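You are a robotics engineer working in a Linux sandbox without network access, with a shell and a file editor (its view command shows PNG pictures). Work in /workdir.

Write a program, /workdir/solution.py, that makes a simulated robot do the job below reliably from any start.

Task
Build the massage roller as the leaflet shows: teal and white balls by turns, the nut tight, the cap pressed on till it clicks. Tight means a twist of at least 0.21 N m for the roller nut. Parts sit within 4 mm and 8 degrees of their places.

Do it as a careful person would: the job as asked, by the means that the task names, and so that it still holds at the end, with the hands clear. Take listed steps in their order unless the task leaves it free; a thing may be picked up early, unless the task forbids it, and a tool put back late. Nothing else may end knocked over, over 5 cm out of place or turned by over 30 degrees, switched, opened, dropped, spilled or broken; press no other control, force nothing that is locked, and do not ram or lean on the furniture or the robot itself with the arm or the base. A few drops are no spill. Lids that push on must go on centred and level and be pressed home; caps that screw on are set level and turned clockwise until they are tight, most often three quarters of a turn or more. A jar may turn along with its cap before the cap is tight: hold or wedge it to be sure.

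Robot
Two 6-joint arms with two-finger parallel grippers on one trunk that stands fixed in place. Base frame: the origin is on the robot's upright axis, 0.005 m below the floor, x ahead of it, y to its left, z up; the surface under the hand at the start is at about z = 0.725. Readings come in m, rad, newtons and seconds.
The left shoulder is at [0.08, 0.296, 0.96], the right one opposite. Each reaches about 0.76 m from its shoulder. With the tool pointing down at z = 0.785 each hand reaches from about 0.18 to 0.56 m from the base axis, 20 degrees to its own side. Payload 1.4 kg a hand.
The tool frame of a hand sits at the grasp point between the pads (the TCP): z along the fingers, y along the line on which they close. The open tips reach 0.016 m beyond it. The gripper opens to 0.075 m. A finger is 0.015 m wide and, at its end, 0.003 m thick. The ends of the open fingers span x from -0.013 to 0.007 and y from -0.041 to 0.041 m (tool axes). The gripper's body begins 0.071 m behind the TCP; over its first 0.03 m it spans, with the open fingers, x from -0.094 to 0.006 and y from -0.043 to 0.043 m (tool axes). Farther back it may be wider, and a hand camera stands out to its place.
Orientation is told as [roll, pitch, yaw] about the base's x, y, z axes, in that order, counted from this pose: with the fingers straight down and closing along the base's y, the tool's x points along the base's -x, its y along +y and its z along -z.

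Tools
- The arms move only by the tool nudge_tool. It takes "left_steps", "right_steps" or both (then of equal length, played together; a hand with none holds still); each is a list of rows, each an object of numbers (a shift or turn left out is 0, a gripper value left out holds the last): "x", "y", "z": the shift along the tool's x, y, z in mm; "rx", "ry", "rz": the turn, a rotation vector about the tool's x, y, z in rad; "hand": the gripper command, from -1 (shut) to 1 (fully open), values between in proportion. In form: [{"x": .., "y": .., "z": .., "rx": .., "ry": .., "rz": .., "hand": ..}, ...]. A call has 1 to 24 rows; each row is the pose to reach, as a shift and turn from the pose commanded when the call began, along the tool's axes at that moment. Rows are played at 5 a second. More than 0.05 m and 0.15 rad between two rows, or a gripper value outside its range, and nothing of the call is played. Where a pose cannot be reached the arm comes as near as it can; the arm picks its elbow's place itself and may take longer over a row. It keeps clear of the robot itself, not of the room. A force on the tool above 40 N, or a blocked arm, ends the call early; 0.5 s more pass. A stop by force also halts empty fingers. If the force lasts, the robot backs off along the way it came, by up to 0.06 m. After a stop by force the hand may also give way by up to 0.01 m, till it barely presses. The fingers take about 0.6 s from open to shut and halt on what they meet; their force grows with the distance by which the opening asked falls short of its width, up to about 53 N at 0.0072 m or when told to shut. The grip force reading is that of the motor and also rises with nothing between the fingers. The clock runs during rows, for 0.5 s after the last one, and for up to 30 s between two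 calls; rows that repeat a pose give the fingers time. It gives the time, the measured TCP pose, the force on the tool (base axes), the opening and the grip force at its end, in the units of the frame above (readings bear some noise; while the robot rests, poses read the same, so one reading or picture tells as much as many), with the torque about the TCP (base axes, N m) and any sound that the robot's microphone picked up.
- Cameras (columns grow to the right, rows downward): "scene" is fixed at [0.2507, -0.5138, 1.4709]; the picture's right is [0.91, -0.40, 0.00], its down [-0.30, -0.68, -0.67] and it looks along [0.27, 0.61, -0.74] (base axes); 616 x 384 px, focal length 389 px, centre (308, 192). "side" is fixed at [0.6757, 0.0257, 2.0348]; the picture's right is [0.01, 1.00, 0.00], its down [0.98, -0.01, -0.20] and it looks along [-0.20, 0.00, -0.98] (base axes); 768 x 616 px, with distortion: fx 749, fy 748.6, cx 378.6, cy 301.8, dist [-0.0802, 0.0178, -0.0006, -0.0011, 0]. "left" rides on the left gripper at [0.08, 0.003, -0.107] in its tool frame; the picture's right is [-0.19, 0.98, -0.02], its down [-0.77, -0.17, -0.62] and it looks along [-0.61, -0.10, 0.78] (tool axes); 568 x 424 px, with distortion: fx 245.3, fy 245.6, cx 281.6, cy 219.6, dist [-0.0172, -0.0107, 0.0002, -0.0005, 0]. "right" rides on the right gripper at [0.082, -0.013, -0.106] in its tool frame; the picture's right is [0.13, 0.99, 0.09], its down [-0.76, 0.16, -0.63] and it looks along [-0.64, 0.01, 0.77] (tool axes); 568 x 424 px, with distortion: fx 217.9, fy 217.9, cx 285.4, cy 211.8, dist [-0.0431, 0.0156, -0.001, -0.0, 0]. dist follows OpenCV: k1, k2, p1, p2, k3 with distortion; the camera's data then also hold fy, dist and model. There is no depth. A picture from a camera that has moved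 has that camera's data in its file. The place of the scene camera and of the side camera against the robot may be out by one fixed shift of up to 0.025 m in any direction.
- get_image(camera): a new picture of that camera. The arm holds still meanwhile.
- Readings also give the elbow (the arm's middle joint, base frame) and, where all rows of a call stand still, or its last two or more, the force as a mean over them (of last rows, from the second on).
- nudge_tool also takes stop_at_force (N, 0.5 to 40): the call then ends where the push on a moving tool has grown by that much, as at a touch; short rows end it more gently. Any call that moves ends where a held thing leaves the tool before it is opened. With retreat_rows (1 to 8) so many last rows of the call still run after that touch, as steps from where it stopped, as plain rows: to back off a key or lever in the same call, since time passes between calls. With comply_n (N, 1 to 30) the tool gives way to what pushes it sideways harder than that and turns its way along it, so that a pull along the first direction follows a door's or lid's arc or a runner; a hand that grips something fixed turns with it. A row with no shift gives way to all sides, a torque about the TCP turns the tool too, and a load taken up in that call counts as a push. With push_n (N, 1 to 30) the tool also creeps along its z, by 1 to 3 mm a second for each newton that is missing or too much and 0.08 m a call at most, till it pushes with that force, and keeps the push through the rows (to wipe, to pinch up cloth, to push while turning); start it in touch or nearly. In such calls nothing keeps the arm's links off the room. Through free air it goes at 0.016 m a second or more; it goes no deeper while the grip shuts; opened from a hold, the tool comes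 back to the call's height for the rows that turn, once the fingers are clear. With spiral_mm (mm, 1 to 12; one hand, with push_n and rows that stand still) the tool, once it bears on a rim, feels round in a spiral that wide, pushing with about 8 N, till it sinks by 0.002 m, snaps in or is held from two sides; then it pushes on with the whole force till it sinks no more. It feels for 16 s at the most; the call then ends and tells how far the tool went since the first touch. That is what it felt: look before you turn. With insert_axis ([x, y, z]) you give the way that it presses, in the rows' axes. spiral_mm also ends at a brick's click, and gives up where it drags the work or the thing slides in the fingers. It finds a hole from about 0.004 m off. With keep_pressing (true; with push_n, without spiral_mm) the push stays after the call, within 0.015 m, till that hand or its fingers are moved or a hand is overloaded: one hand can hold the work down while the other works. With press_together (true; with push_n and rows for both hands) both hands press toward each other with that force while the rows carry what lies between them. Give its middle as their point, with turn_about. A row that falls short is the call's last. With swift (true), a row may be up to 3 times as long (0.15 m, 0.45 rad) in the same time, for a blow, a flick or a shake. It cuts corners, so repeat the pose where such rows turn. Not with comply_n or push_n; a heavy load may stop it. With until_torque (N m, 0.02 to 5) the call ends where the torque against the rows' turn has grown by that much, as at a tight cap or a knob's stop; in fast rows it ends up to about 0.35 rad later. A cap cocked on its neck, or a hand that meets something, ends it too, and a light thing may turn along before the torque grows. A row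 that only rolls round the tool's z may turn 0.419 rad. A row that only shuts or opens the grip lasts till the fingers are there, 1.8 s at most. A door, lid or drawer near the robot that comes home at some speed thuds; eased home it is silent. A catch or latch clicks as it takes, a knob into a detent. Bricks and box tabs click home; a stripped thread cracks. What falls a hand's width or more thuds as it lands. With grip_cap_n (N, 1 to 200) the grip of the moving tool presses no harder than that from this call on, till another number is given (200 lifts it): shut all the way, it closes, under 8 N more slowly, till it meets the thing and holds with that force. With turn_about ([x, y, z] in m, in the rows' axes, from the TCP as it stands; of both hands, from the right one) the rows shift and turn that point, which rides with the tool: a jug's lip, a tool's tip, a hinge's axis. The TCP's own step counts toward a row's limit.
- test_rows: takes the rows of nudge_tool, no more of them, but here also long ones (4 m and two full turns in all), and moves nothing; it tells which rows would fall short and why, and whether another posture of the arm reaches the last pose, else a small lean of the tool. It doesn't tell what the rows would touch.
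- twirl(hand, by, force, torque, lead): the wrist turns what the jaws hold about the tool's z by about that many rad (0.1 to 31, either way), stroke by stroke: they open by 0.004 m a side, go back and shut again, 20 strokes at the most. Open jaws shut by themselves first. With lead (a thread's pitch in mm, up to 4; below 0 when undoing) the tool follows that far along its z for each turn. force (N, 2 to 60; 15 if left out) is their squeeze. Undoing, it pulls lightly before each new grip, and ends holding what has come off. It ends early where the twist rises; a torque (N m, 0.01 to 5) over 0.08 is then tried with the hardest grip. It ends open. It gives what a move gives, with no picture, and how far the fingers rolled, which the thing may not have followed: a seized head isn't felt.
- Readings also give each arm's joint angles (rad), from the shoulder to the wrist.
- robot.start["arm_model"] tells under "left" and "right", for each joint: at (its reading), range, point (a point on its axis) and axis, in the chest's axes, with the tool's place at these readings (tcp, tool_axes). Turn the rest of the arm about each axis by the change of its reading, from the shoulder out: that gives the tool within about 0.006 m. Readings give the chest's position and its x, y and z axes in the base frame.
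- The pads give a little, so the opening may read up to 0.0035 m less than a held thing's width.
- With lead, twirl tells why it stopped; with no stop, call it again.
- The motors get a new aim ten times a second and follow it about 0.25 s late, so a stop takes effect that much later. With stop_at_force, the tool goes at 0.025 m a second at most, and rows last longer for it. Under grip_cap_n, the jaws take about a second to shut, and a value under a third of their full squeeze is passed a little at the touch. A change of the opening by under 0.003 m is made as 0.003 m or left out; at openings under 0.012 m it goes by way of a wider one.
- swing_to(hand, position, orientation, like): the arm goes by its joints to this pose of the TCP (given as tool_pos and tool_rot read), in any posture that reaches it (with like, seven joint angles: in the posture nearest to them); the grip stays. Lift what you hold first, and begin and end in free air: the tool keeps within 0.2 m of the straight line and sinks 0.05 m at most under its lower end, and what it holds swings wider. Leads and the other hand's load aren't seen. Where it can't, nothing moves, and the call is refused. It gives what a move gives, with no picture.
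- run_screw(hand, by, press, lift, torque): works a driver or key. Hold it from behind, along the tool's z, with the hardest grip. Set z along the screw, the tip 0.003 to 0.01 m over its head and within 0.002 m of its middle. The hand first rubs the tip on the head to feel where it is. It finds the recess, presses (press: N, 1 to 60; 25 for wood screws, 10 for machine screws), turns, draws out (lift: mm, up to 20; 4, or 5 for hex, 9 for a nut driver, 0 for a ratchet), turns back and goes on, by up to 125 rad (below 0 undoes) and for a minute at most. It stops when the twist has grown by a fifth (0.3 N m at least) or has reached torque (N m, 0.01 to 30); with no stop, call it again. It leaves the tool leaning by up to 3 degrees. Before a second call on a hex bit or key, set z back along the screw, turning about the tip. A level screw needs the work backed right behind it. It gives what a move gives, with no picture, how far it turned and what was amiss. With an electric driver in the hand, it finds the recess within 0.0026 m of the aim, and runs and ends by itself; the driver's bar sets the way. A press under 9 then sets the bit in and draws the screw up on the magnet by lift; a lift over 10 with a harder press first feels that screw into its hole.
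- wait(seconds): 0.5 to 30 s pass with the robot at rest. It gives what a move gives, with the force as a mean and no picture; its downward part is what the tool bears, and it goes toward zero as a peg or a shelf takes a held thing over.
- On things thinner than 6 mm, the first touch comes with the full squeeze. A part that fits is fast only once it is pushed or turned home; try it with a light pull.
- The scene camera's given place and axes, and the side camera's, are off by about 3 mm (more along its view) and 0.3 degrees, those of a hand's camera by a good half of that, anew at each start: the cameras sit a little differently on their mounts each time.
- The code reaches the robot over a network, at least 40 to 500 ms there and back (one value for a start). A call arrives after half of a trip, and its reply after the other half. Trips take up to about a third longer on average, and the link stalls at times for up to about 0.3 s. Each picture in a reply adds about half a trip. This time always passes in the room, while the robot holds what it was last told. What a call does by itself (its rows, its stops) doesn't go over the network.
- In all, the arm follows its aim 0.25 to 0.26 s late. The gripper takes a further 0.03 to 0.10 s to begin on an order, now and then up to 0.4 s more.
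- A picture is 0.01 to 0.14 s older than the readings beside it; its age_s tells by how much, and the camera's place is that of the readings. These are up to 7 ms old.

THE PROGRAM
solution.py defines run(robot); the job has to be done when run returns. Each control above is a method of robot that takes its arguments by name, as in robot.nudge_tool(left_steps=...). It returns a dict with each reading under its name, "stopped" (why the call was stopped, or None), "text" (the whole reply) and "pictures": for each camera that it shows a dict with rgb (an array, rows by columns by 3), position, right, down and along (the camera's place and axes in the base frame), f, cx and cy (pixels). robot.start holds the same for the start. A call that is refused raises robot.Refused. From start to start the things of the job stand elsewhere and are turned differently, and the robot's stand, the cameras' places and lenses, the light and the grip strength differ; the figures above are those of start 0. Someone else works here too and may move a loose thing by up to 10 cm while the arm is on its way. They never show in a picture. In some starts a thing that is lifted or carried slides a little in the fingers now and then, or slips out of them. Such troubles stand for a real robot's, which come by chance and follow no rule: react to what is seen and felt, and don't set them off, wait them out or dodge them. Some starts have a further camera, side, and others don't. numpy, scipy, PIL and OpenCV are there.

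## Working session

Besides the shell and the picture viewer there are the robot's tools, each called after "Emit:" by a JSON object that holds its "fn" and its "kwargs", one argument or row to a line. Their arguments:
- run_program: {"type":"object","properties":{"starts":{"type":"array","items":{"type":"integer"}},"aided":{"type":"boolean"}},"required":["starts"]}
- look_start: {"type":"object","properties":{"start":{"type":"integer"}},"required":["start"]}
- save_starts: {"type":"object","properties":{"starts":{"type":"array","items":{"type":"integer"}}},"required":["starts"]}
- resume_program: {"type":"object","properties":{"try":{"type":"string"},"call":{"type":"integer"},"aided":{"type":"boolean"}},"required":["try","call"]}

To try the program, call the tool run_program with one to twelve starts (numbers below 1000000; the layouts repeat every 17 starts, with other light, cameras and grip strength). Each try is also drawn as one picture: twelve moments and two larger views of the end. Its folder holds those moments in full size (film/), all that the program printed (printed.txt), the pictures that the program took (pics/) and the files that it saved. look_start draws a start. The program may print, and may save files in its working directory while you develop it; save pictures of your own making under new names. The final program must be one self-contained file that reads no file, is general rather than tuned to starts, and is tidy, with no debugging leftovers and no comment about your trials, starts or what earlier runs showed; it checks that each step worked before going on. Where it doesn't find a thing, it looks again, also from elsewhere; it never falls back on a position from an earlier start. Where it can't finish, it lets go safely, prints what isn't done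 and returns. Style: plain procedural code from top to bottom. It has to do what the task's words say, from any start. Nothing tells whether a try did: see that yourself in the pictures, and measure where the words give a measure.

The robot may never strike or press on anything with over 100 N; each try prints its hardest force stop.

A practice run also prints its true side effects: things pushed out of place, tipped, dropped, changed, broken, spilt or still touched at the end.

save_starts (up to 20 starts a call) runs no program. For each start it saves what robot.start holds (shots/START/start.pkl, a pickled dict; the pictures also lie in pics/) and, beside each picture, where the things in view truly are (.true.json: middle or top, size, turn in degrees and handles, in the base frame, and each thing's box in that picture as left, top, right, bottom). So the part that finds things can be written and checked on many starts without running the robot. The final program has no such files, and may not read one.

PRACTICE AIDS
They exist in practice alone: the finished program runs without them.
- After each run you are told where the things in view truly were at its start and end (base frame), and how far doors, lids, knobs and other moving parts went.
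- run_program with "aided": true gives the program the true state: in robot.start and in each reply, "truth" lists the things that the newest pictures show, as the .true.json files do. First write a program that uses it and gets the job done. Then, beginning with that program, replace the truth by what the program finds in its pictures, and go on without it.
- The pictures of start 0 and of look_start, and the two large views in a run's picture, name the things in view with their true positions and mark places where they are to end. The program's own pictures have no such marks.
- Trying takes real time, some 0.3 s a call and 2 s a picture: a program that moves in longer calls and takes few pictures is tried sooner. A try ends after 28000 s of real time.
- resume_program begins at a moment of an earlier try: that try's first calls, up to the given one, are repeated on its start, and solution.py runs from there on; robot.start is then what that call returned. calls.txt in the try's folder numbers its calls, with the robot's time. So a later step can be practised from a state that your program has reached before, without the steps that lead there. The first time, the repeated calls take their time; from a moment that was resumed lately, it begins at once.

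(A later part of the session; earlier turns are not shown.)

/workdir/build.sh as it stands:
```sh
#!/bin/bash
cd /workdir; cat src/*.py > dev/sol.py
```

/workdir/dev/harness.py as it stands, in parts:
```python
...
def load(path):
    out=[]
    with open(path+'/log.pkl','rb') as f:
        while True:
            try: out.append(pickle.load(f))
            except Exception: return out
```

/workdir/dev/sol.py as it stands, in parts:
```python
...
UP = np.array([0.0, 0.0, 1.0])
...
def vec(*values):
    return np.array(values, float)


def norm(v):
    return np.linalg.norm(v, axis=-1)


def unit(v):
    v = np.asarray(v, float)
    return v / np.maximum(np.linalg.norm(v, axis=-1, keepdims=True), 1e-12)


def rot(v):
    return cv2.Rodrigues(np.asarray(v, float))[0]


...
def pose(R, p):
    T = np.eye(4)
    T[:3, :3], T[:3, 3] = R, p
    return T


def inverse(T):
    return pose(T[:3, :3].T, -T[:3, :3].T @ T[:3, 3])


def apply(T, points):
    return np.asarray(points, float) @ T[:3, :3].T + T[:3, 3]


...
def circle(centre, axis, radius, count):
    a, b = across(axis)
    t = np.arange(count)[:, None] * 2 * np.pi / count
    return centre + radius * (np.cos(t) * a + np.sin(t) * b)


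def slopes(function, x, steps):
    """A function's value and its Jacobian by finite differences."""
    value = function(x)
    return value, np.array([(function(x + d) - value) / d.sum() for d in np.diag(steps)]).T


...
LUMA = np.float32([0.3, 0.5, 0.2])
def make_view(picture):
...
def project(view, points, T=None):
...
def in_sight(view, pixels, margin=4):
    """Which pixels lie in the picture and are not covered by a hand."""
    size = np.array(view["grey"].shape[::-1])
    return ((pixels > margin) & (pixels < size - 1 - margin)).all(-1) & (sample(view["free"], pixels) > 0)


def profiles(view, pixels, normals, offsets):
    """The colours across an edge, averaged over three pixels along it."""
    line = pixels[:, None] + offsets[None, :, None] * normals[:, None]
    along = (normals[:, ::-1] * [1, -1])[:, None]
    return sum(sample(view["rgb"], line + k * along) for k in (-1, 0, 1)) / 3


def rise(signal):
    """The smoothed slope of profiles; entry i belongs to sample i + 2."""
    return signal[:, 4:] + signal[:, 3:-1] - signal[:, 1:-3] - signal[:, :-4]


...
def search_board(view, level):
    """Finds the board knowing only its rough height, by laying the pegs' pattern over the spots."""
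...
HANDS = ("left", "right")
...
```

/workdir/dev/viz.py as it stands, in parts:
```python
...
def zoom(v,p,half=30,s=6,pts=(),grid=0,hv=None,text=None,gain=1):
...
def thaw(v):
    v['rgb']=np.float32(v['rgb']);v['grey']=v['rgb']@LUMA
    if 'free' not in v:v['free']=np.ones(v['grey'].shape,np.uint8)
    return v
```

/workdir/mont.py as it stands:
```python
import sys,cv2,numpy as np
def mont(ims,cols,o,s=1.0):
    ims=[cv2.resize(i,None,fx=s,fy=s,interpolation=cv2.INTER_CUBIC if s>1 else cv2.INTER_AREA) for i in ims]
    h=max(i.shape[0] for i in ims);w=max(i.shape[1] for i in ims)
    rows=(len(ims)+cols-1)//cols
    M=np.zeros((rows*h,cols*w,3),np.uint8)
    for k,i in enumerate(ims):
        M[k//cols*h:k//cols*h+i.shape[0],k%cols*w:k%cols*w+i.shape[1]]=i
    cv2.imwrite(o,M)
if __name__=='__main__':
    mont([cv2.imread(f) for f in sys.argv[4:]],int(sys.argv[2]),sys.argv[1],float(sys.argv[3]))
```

View /workdir/v/a.png

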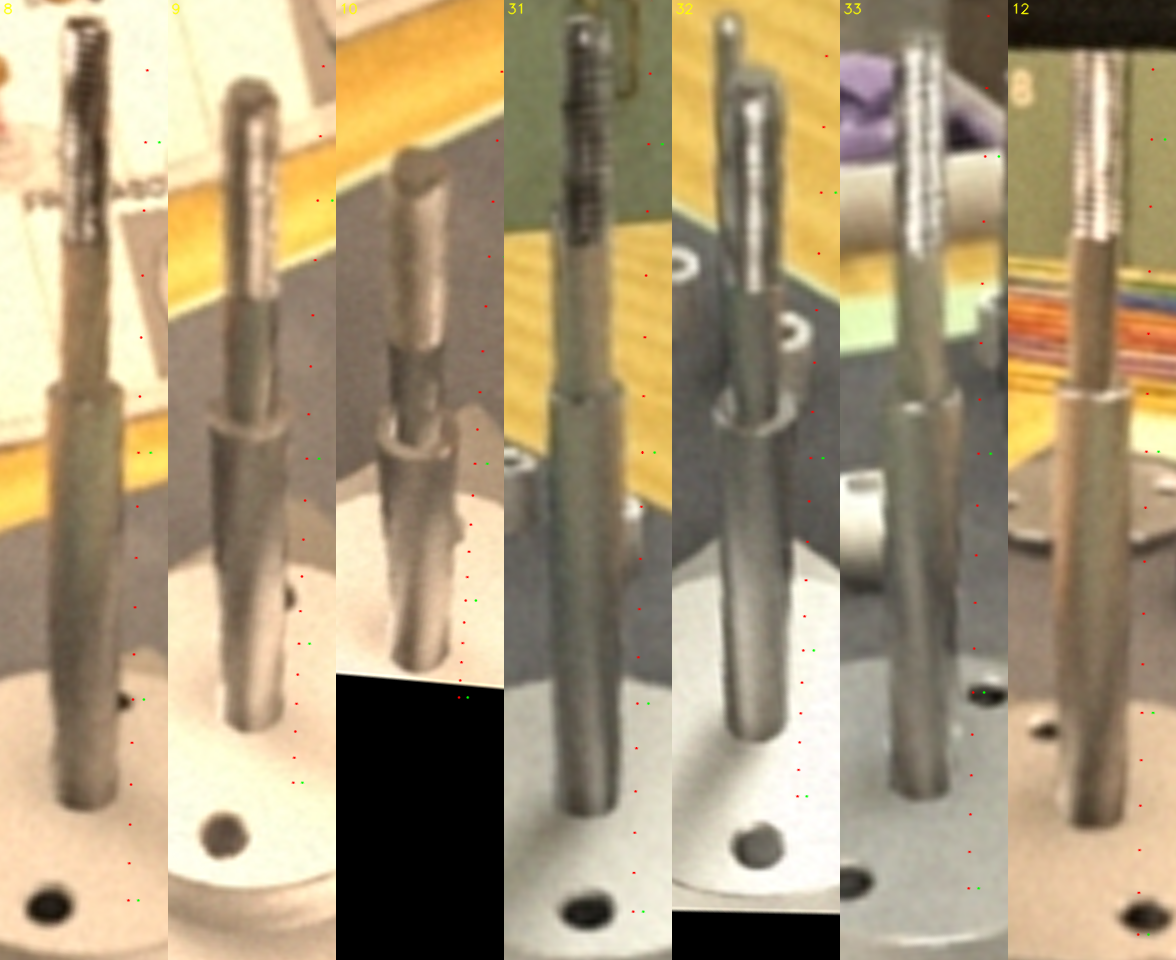

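View /workdir/v/b.png

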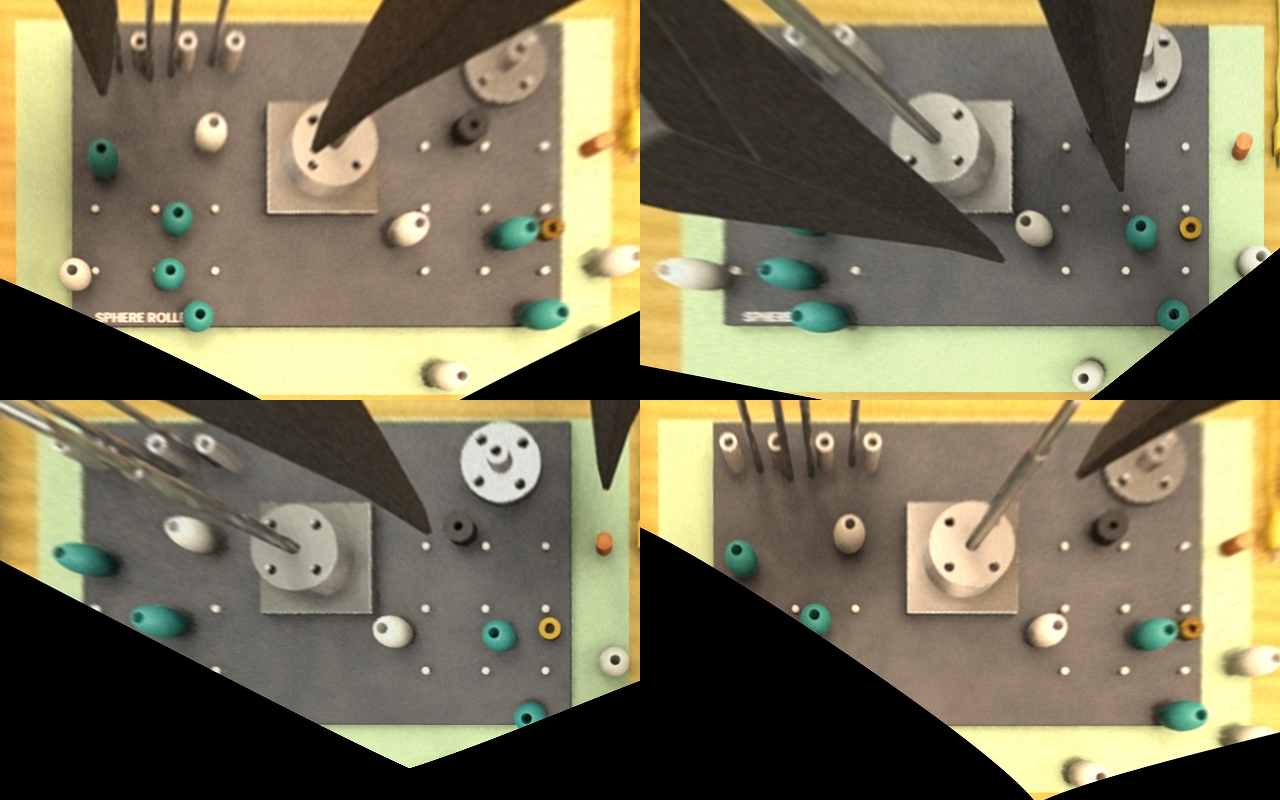

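```bash
cd /workdir && cat > dev/t7.py <<'E'
from viz import *
V=pickle.load(open('/workdir/dev/V4.pkl','rb'))
def near(p,n):
    p=vec(*p);c=[(norm(v['T'][:3,3]-p),i) for i,v in enumerate(V) if ((project(v,p)>25)&(project(v,p)<[543,399])).all()]
    return [i for d,i in sorted(c)[:n]]
ims=[zoom(V[i],(98,-181,10),48,4,text=i,hv=36) for i in near((98,-181,10),9)]
mont(ims,3,'v/a.png')
ims=[]
for p,g in (((27,-142,8),2.2),((-67,-230,3),1),((13,-282,0),1),((-73,-180,13),1),((-71,-72,13),1)):
    ims+=[zoom(V[i],p,22,4,text=i,gain=g) for i in near(p,7)]
mont(ims,7,'v/b.png')
E
python3 dev/t7.py
```

```text
(no output)
```

View /workdir/v/a.png

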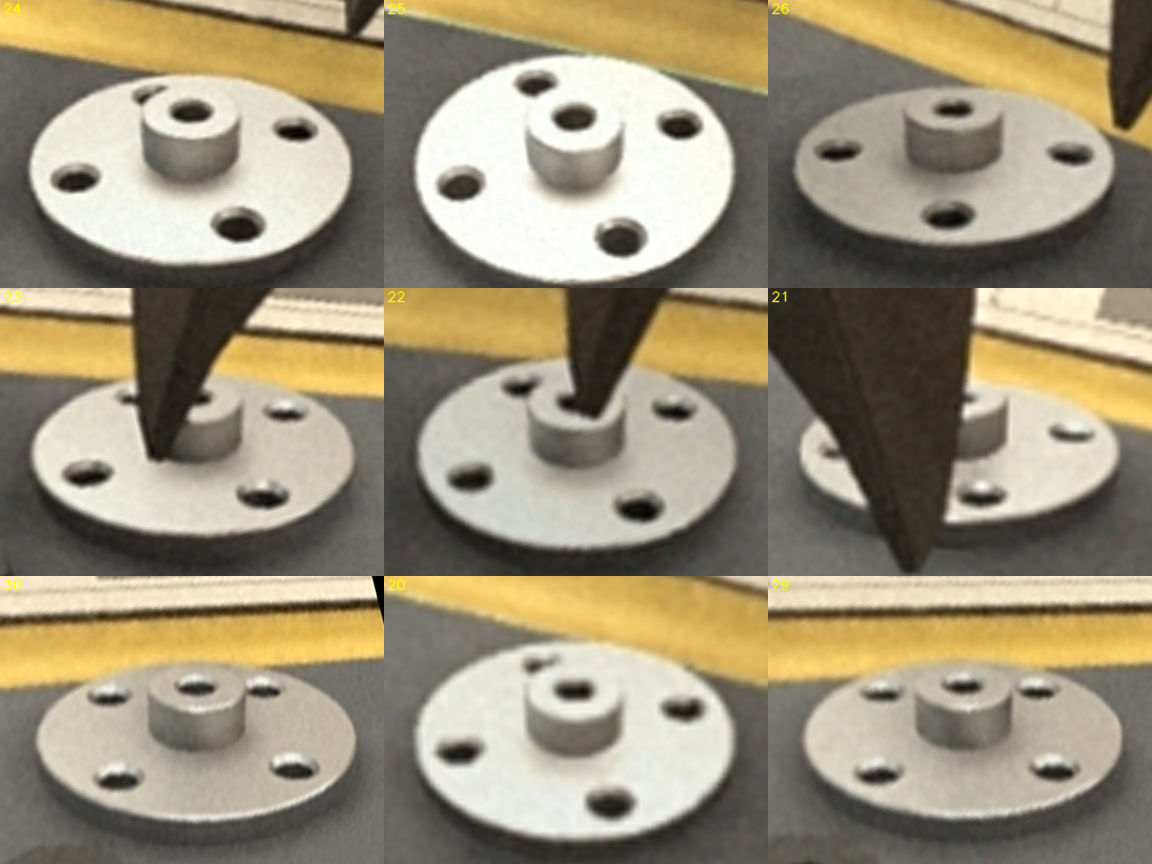

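View /workdir/v/b.png

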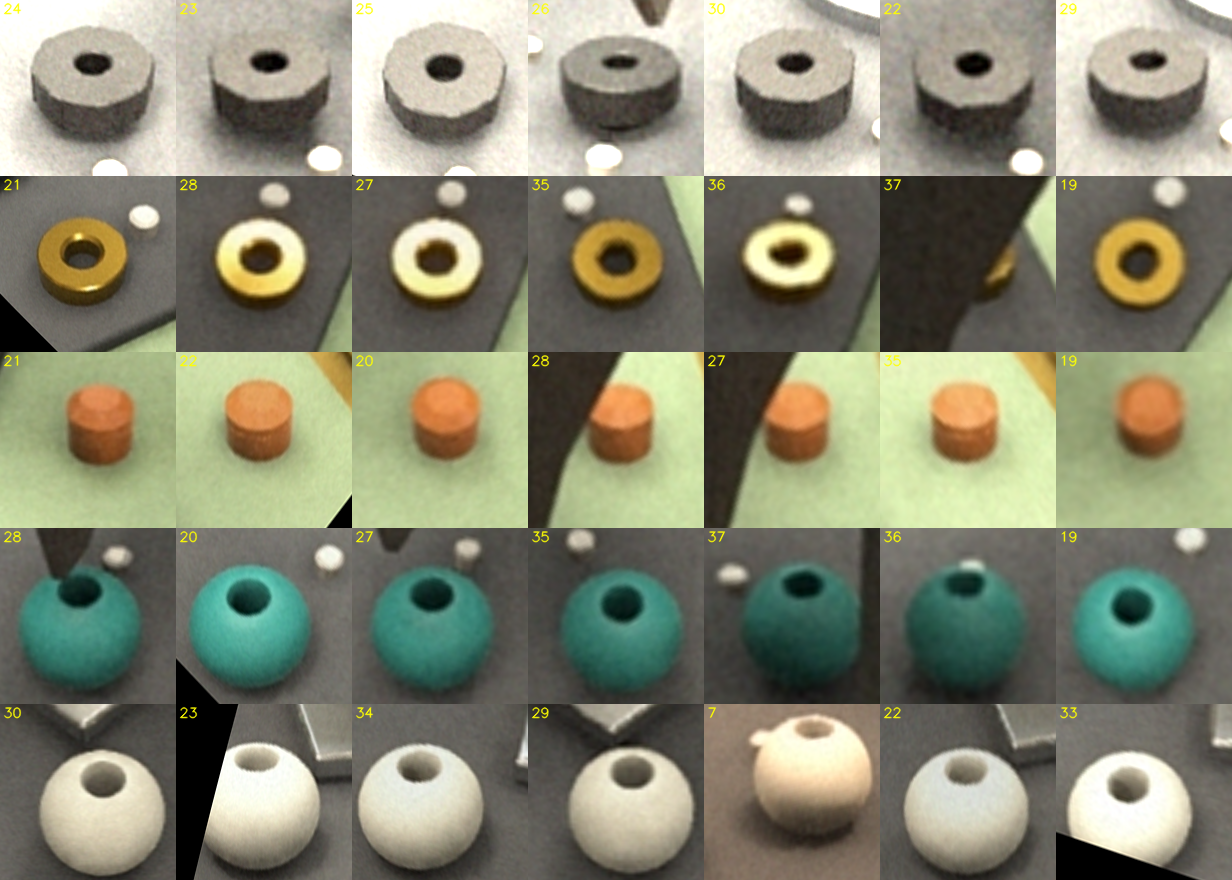

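```bash
cd /workdir && cat > src/33_shapes.py <<'E'


# ---------------------------------------------------------------- fitting a shape to pictures

def hides(shape, T, points, eye, margin):
    """Which points the shape, grown by margin, covers as seen from eye."""
    p = apply(inverse(T), points)
    d = apply(inverse(T), eye) - p + 1e-9
    covered = np.zeros(len(p), bool)
    for radius, low, high in shape["solids"]:
        metric = vec(1, 1, shape.get("sphere", 0))
        a, b, c = (d * d) @ metric, (p * d) @ metric, (p * p) @ metric - (radius + margin) ** 2
        root = np.sqrt(np.maximum(b * b - a * c, 0))
        ends = np.sort((vec(low - margin, high + margin) - p[:, 2:]) / d[:, 2:], 1).clip(0, 1)
        covered |= np.maximum((-b - root) / a, ends[:, 0]) < np.minimum((-b + root) / a, ends[:, 1])
    return covered


def edges(shape, T, eye):
    """Points on a shape's rims, holes and outline from eye, with the edges' directions."""
    e = apply(inverse(T), eye)
    rings = [(vec(x, y, z), UP, radius, 16) for x, y, z, radius in shape["holes"]]
    rows = []
    for radius, low, high in shape["solids"]:
        if shape.get("sphere"):
            share = (radius / norm(e)) ** 2
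            rings.append((share * e, unit(e), radius * np.sqrt(1 - share), 48))
            continue
        rings += [(z * UP, UP, radius, 64 if radius > 20 else 32 if radius > 7 else 12) for z in (low, high)]
        for side in (-1, 1):
            out = rot(side * np.arccos(radius / max(norm(e[:2]), radius)) * UP) @ unit(e * (1, 1, 0))
            line = radius * out + np.linspace(low, high, 42 if high - low > 45 else 7)[1:-1, None] * UP
            rows.append(np.c_[line, np.tile(side * UP, (len(line), 1))])
    for centre, axis, radius, count in rings:
        out = circle(0, axis, 1, count)
        rows.append(np.c_[centre + radius * out, np.cross(axis, out)])
    rows = np.vstack(rows)
    return apply(T, rows[:, :3]), rows[:, 3:] @ T[:3, :3].T


def edge_peaks(view, points, directions, reach):
    """Pixels and normals of these edge points, and the offsets and strengths of the edges near each."""
    pixels = project(view, points)
    normals = unit(project(view, points + 0.1 * directions) - pixels)[:, ::-1] * [-1, 1]
    offsets = np.arange(-reach - 1.5, reach + 1.51, 0.5)
    colours = profiles(view, pixels, normals, offsets)
    slope = norm(rise(colours))
    a, b, c = slope[:, :-2], slope[:, 1:-1], slope[:, 2:]
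    contrast = (b / (colours[:, 3:-3] @ LUMA + 60)) ** 2 * (b > a) * (b >= c)
    fraction = np.clip(0.5 * (a - c) / np.minimum(a - 2 * b + c, -1e-6), -0.5, 0.5)
    return pixels, normals, offsets[3:-3] + 0.5 * fraction, contrast / (contrast + 0.08)
E
./build.sh; cat > dev/t8.py <<'E'
from viz import *
V=[thaw(v) for v in pickle.load(open('/workdir/dev/V4.pkl','rb'))]
for h in HANDS:
    W=[v for v in V if v['hand']==h];m=np.percentile([v['grey'] for v in W],80,axis=0)
    mask=cv2.dilate(np.uint8(m<75),np.ones((9,9)));cv2.imwrite('v/m_%s.png'%h,mask*255)
    for v in W:v['free']=1-mask
def near(p,n):
    p=vec(*p);c=[(norm(v['T'][:3,3]-p),i) for i,v in enumerate(V) if in_sight(v,project(v,p[None]),15)[0]]
    return [V[i] for d,i in sorted(c)[:n]]
def fit(name,f,x,n=10,half=22,s=4,g=1,hv=None):
    x=vec(*x);sh,T=f(x);c=apply(T,UP*(sh['solids'][0][1]+sh['solids'][-1][2])/2);W=near(c,n)
    for sig in (2,2,1.5,1,1,.7,.7):
        H=np.eye(len(x))*.05;b=np.zeros(len(x))
        for v in W:
            e=v['T'][:3,3];P,D=edges(*f(x),e);ok=~hides(*f(x),P,e,-.2)&in_sight(v,project(v,P))
            px,N,off,st=edge_peaks(v,P[ok],D[ok],5)
            w=st*np.exp(-.5*(off/sig)**2);k=w.argmax(1);r=np.arange(len(k));w=w[r,k];o=off[r,k]
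            _,J=slopes(lambda y:(project(v,edges(*f(y),e)[0][ok])*N).sum(1),x,np.full(len(x),1e-3))
            H+=J.T@(J*w[:,None]);b+=J.T@(w*o)
        x=x+np.linalg.solve(H,b)
    print(name,x,'\n   +-',np.sqrt(np.diag(np.linalg.inv(H))))
    out=[]
    for v in W[:5]:
        e=v['T'][:3,3];P,D=edges(*f(x),e);out.append(zoom(v,c,half,s,[P[~hides(*f(x),P,e,-.2)]],gain=g,hv=hv))
    return out
I=np.eye(3);ims=[]
four=lambda R,z,r:[(R*np.cos(a),R*np.sin(a),z,r) for a in np.pi/4+np.arange(4)*np.pi/2]
ims+=fit('drum x y yaw R top holeR holer postr',lambda x:(dict(solids=[(x[3],10,x[4]),(x[7],x[4],110)],holes=four(x[5],x[4],x[6])),pose(rot(UP*x[2]/100),(x[0],x[1],0))),(0,0,0,40,28,30,4.7,6),16,60,2)
ims+=fit('post x y r shoulder r2 top',lambda x:(dict(solids=[(x[2],28,x[3]),(x[4],x[3],x[5])],holes=[]),pose(I,(x[0],x[1],0))),(0,0,6,110,4,167),12,80,1.5)
ims+=fit('disc x y yaw R top hubr hubtop holeR holer ch',lambda x:(dict(solids=[(x[3],0,x[4]),(x[5],x[4],x[6])],holes=four(x[7],x[4],x[8])+[(0,0,x[6],x[9])]),pose(rot(UP*x[2]/100),(x[0],x[1],0))),(98,-181,-5,40,7,12,20,30,6,5),8,48,2.5)
ims+=fit('nut x y r low top hole',lambda x:(dict(solids=[(x[2],x[3],x[4])],holes=[(0,0,x[4],x[5])]),pose(I,(x[0],x[1],0))),(27,-143.5,15,4,17,4.5),8,20,6,2.2)
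ims+=fit('washer x y r top hole',lambda x:(dict(solids=[(x[2],0,x[3])],holes=[(0,0,x[3],x[4])]),pose(I,(x[0],x[1],0))),(-67,-229,11,6,5),8,20,6)
ims+=fit('cap x y r low top',lambda x:(dict(solids=[(x[2],x[3],x[4])],holes=[]),pose(I,(x[0],x[1],0))),(17,-281,8.3,-8,8),8,20,6)
for p in ((-73,-180),(-71,-72),(-60,145),(23,110)):
  o=fit('ball x y z r top hole',lambda x:(dict(sphere=1,solids=[(x[3],-x[4],x[4])],holes=[(0,0,x[4],x[5])]),pose(I,x[:3])),(*p,13.5,15,13.5,5.5),8,20,6)
  if p[0]==-73:ims+=o
mont(ims,5,'v/a.png',.9)
E
python3 dev/t8.py
```

```text
drum x y yaw R top holeR holer postr [-0.1   0.01  0.01 39.23 28.33 29.12  3.88  6.27] 
   +- [0.03 0.03 0.22 0.04 0.04 0.06 0.04 0.03]
post x y r shoulder r2 top [ -0.23  -0.04   6.21 110.48   3.5  166.21] 
   +- [0.03 0.04 0.03 0.08 0.03 0.12]
disc x y yaw R top hubr hubtop holeR holer ch [  95.73 -181.57   -6.05   39.25    8.53   11.75   20.75   29.48    5.02    4.65] 
   +- [0.11 0.04 0.35 0.06 0.09 0.07 0.11 0.1  0.07 0.13]
nut x y r low top hole [  28.07 -142.68   14.64    3.     15.51    4.29] 
   +- [0.11 0.09 0.06 0.23 0.12 0.09]
washer x y r top hole [ -68.39 -229.78   10.6     8.37    5.08] 
   +- [0.07 0.07 0.05 0.15 0.08]
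cap x y r low top [  19.12 -283.72    8.39   -6.12    6.32] 
   +- [0.11 0.06 0.04 0.2  0.15]
ball x y z r top hole [ -74.85 -180.29   11.85   14.14   14.77    6.17] 
   +- [0.18 0.18 0.29 0.08 0.3  0.14]
ball x y z r top hole [-71.26 -72.81  12.46  14.77  14.35   4.16] 
   +- [0.1  0.15 0.17 0.08 0.27 0.15]
ball x y z r top hole [-63.74 144.31  14.24  14.87  14.59   5.29] 
   +- [0.11 0.08 0.19 0.06 0.26 0.12]
ball x y z r top hole [ 19.64 111.5   14.05  15.12  14.49   5.45] 
   +- [0.23 0.08 0.24 0.06 0.25 0.18]
```

View /workdir/v/a.png

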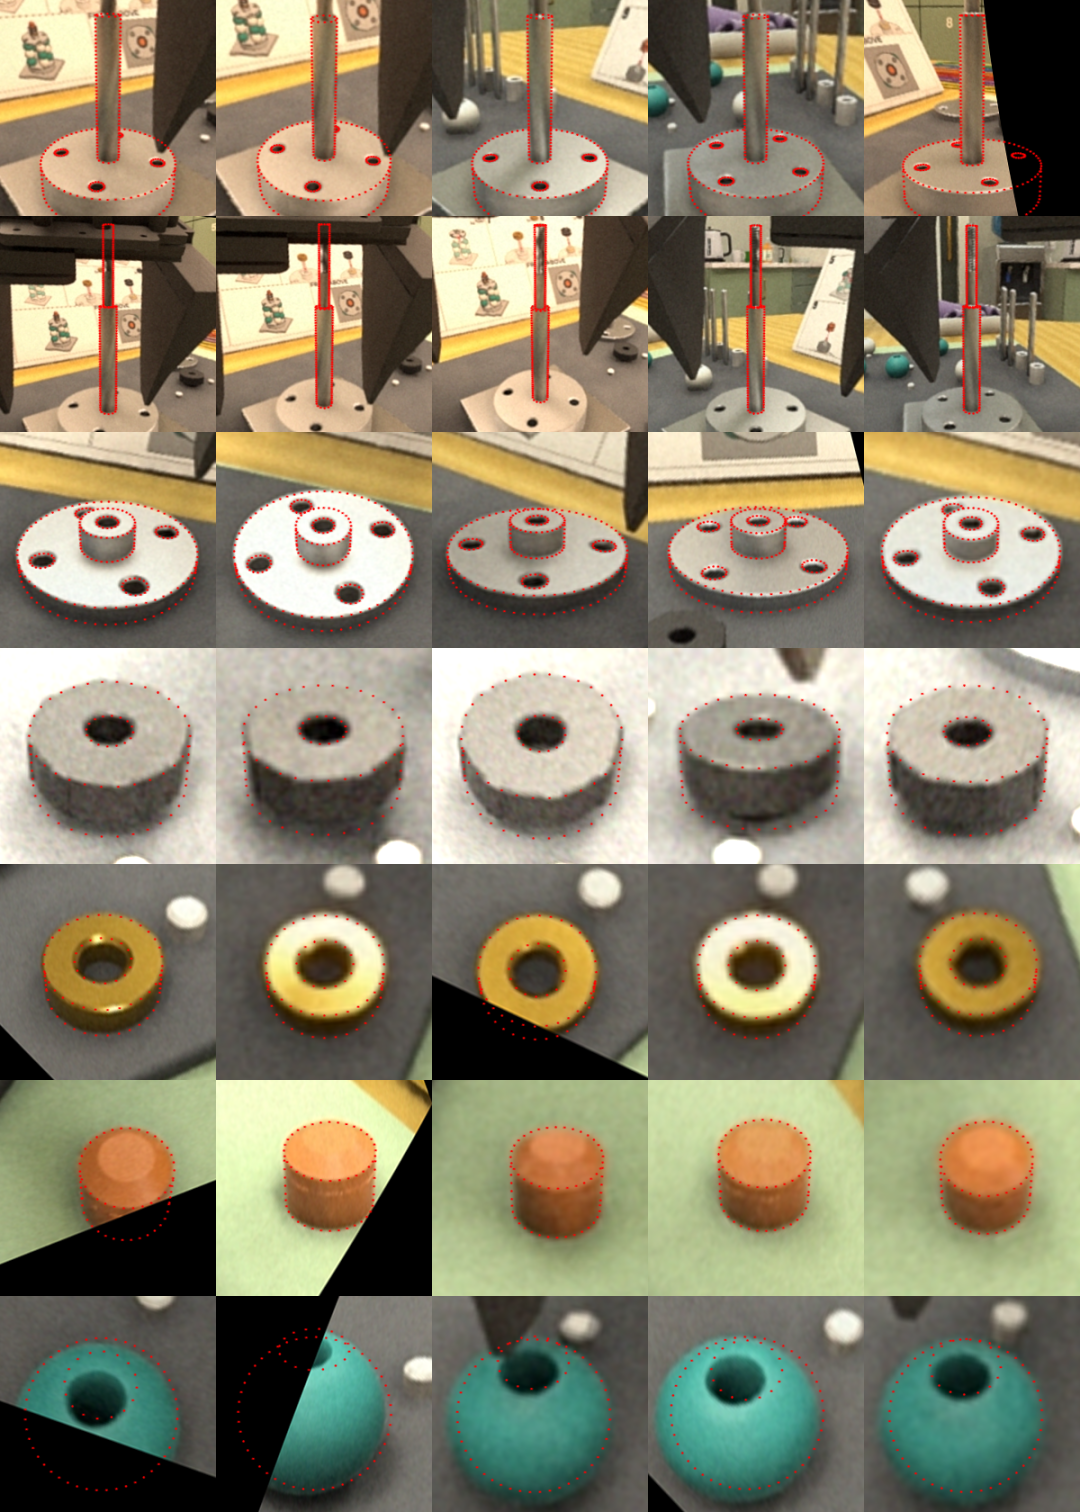

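```bash
cd /workdir && python3 -c "
import json,glob,collections
for k in range(17):
    S=collections.Counter()
    for f in glob.glob(f'shots/{k}/pics/*scene.true.json'):
        for t in json.load(open(f))['things']: S[(t['name'],tuple(t['size']))]+=1
    print(k,dict(S))
"; cat > dev/t9.py <<'E'
from viz import *
ims=[];im2=[];VV=[]
for k in range(17):
    st=pickle.load(open(f'/workdir/shots/{k}/start.pkl','rb'));best=None
    for h in HANDS:
        v=make_view(st['pictures'][h]);s=search_board(v,733);v['k']=k;v['hand']=h;VV.append(v)
        if best is None or s>best[0]:best=(s,v)
    v=best[1];X,Y=np.meshgrid(np.arange(180,-250,-1.7),np.arange(335,-335,-1.7),indexing='ij')
    im=np.uint8(cv2.remap(v['rgb'],np.float32(project(v,np.dstack([X,Y,X*0+6]))),None,cv2.INTER_LINEAR)[...,::-1]).copy();cv2.putText(im,str(k),(3,13),0,.5,(0,0,255));ims.append(im)
for v in VV:v['rgb']=np.uint8(v['rgb']);del v['grey'],v['free']
pickle.dump(VV,open('/workdir/dev/VS.pkl','wb'))
mont(ims,3,'v/b.png')
E
python3 dev/t9.py
```

```text
0 {('steel rod', (0.008, 0.008, 0.106)): 4, ('massage ball', (0.031, 0.031, 0.027)): 12}
1 {('steel rod', (0.008, 0.008, 0.106)): 4, ('massage ball', (0.031, 0.031, 0.027)): 12}
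2 {('steel rod', (0.008, 0.008, 0.106)): 4, ('massage ball', (0.031, 0.031, 0.027)): 12}
3 {('steel rod', (0.008, 0.008, 0.106)): 4, ('massage ball', (0.031, 0.031, 0.027)): 12}
4 {('steel rod', (0.008, 0.008, 0.106)): 4, ('massage ball', (0.031, 0.031, 0.027)): 12}
5 {('steel rod', (0.008, 0.008, 0.106)): 4, ('massage ball', (0.031, 0.031, 0.027)): 12}
6 {('steel rod', (0.008, 0.008, 0.106)): 4, ('massage ball', (0.031, 0.031, 0.027)): 12}
7 {('steel rod', (0.008, 0.008, 0.106)): 4, ('massage ball', (0.031, 0.031, 0.027)): 12}
8 {('steel rod', (0.008, 0.008, 0.106)): 4, ('massage ball', (0.031, 0.031, 0.027)): 12}
9 {('steel rod', (0.008, 0.008, 0.106)): 4, ('massage ball', (0.031, 0.031, 0.027)): 12}
10 {('steel rod', (0.008, 0.008, 0.106)): 4, ('massage ball', (0.031, 0.031, 0.027)): 12}
11 {('steel rod', (0.008, 0.008, 0.106)): 4, ('massage ball', (0.031, 0.031, 0.027)): 12}
12 {('steel rod', (0.008, 0.008, 0.106)): 4, ('massage ball', (0.031, 0.031, 0.027)): 12}
13 {('steel rod', (0.008, 0.008, 0.106)): 4, ('massage ball', (0.031, 0.031, 0.027)): 12}
14 {('steel rod', (0.008, 0.008, 0.106)): 4, ('massage ball', (0.031, 0.031, 0.027)): 12}
15 {('steel rod', (0.008, 0.008, 0.106)): 4, ('massage ball', (0.031, 0.031, 0.027)): 12}
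16 {('steel rod', (0.008, 0.008, 0.106)): 4, ('massage ball', (0.031, 0.031, 0.027)): 12}
```

View /workdir/v/b.png

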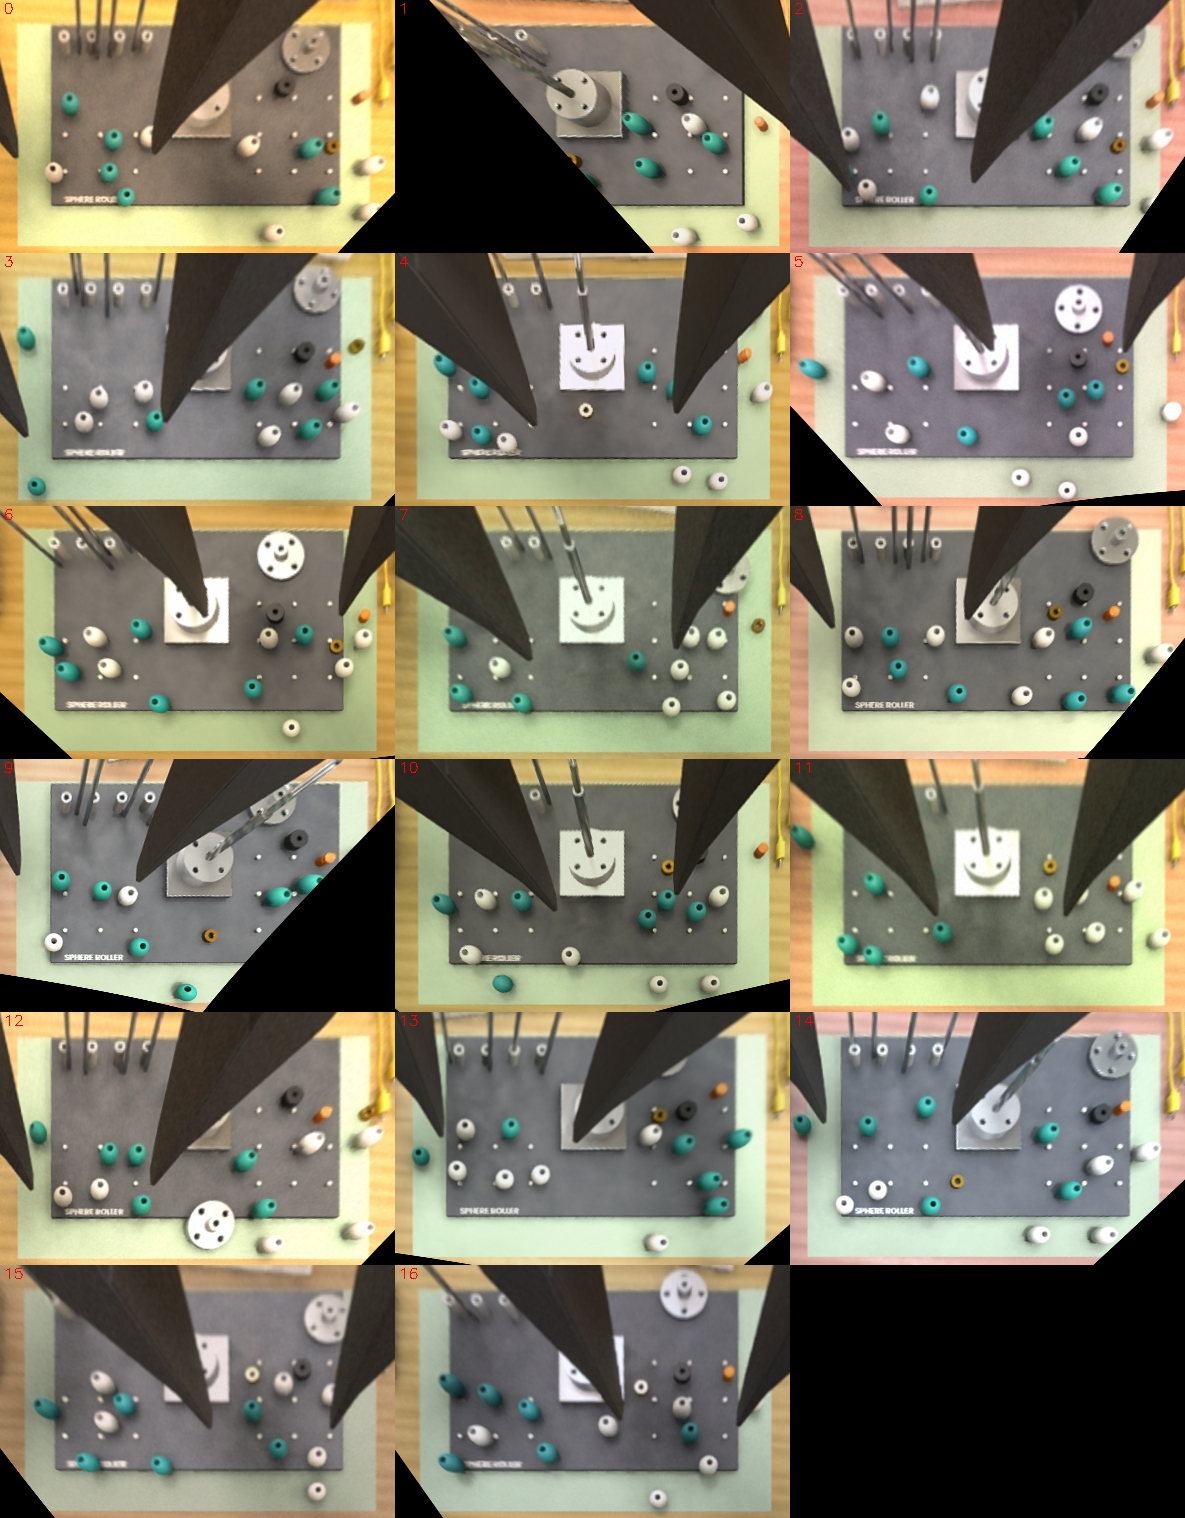

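```bash
cd /workdir && cat > dev/t10.py <<'E'
from viz import *
A,V=pickle.load(open('runs/009_start2/log.pkl','rb'))
for i,v in enumerate(V):
    if v['tag'] in('self','other'):print(i,v['tag'],v['score'],v['gaps'],v['tools']['left'][:3,3],v['tools']['right'][:3,3])
S=[v for v in V if v['tag']=='self']
g=lambda im:np.uint8(255*(im/255.)**.5)[...,::-1]
mont([g(S[0]['rgb']),g(S[1]['rgb'])],1,'v/a.png',2)
O=[v for v in V if v['tag']=='other']
mont([g(v['rgb'])[::-1,::-1] for v in O[:6]],2,'v/b.png',1)
E
python3 dev/t10.py
```

```text
57 self 257.0 {'left': 74.6, 'right': 0.0} [-172.84    1.38   58.41] [-162.44 -327.53  202.49]
58 other 235.0 {'left': 74.6, 'right': 74.6} [-172.84    1.38   58.41] [-120.51 -140.58   88.08]
59 other 173.0 {'left': 74.6, 'right': 74.6} [-172.84    1.38   58.41] [-230.56 -141.32   59.25]
60 other 157.0 {'left': 74.6, 'right': 74.6} [-172.84    1.38   58.41] [-158.8  -123.57   71.79]
61 self 184.0 {'left': 0.0, 'right': 74.6} [-174.61    4.17   26.59] [-158.8  -123.57   71.79]
62 other 114.0 {'left': 0.0, 'right': 74.6} [-174.61    4.17   26.59] [-182.15 -120.58   62.7 ]
63 other 118.0 {'left': 0.0, 'right': 74.6} [-174.61    4.17   26.59] [-179.69 -121.21   62.8 ]
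64 other 113.0 {'left': 0.0, 'right': 74.6} [-174.61    4.17   26.59] [-181.39 -120.04   62.79]
65 self 111.0 {'left': 39.9, 'right': 74.6} [-177.16    0.39    8.49] [-181.39 -120.04   62.79]
66 other 107.0 {'left': 39.9, 'right': 74.6} [-177.16    0.39    8.49] [-188.26 -114.98   61.41]
67 other 97.0 {'left': 39.9, 'right': 74.6} [-177.16    0.39    8.49] [-185.4  -115.98   61.32]
68 other 96.0 {'left': 39.9, 'right': 74.6} [-177.16    0.39    8.49] [-187.4  -114.57   61.51]
69 self 116.0 {'left': 39.9, 'right': 74.6} [-182.68   -2.59    6.11] [-187.4  -114.57   61.51]
70 other 95.0 {'left': 39.9, 'right': 74.6} [-182.68   -2.59    6.11] [-189.44 -112.89   61.63]
71 other 106.0 {'left': 39.9, 'right': 74.6} [-182.68   -2.59    6.11] [-189.28 -112.68   61.58]
72 other 106.0 {'left': 39.9, 'right': 74.6} [-182.68   -2.59    6.11] [-189.75 -112.94   61.56]
```

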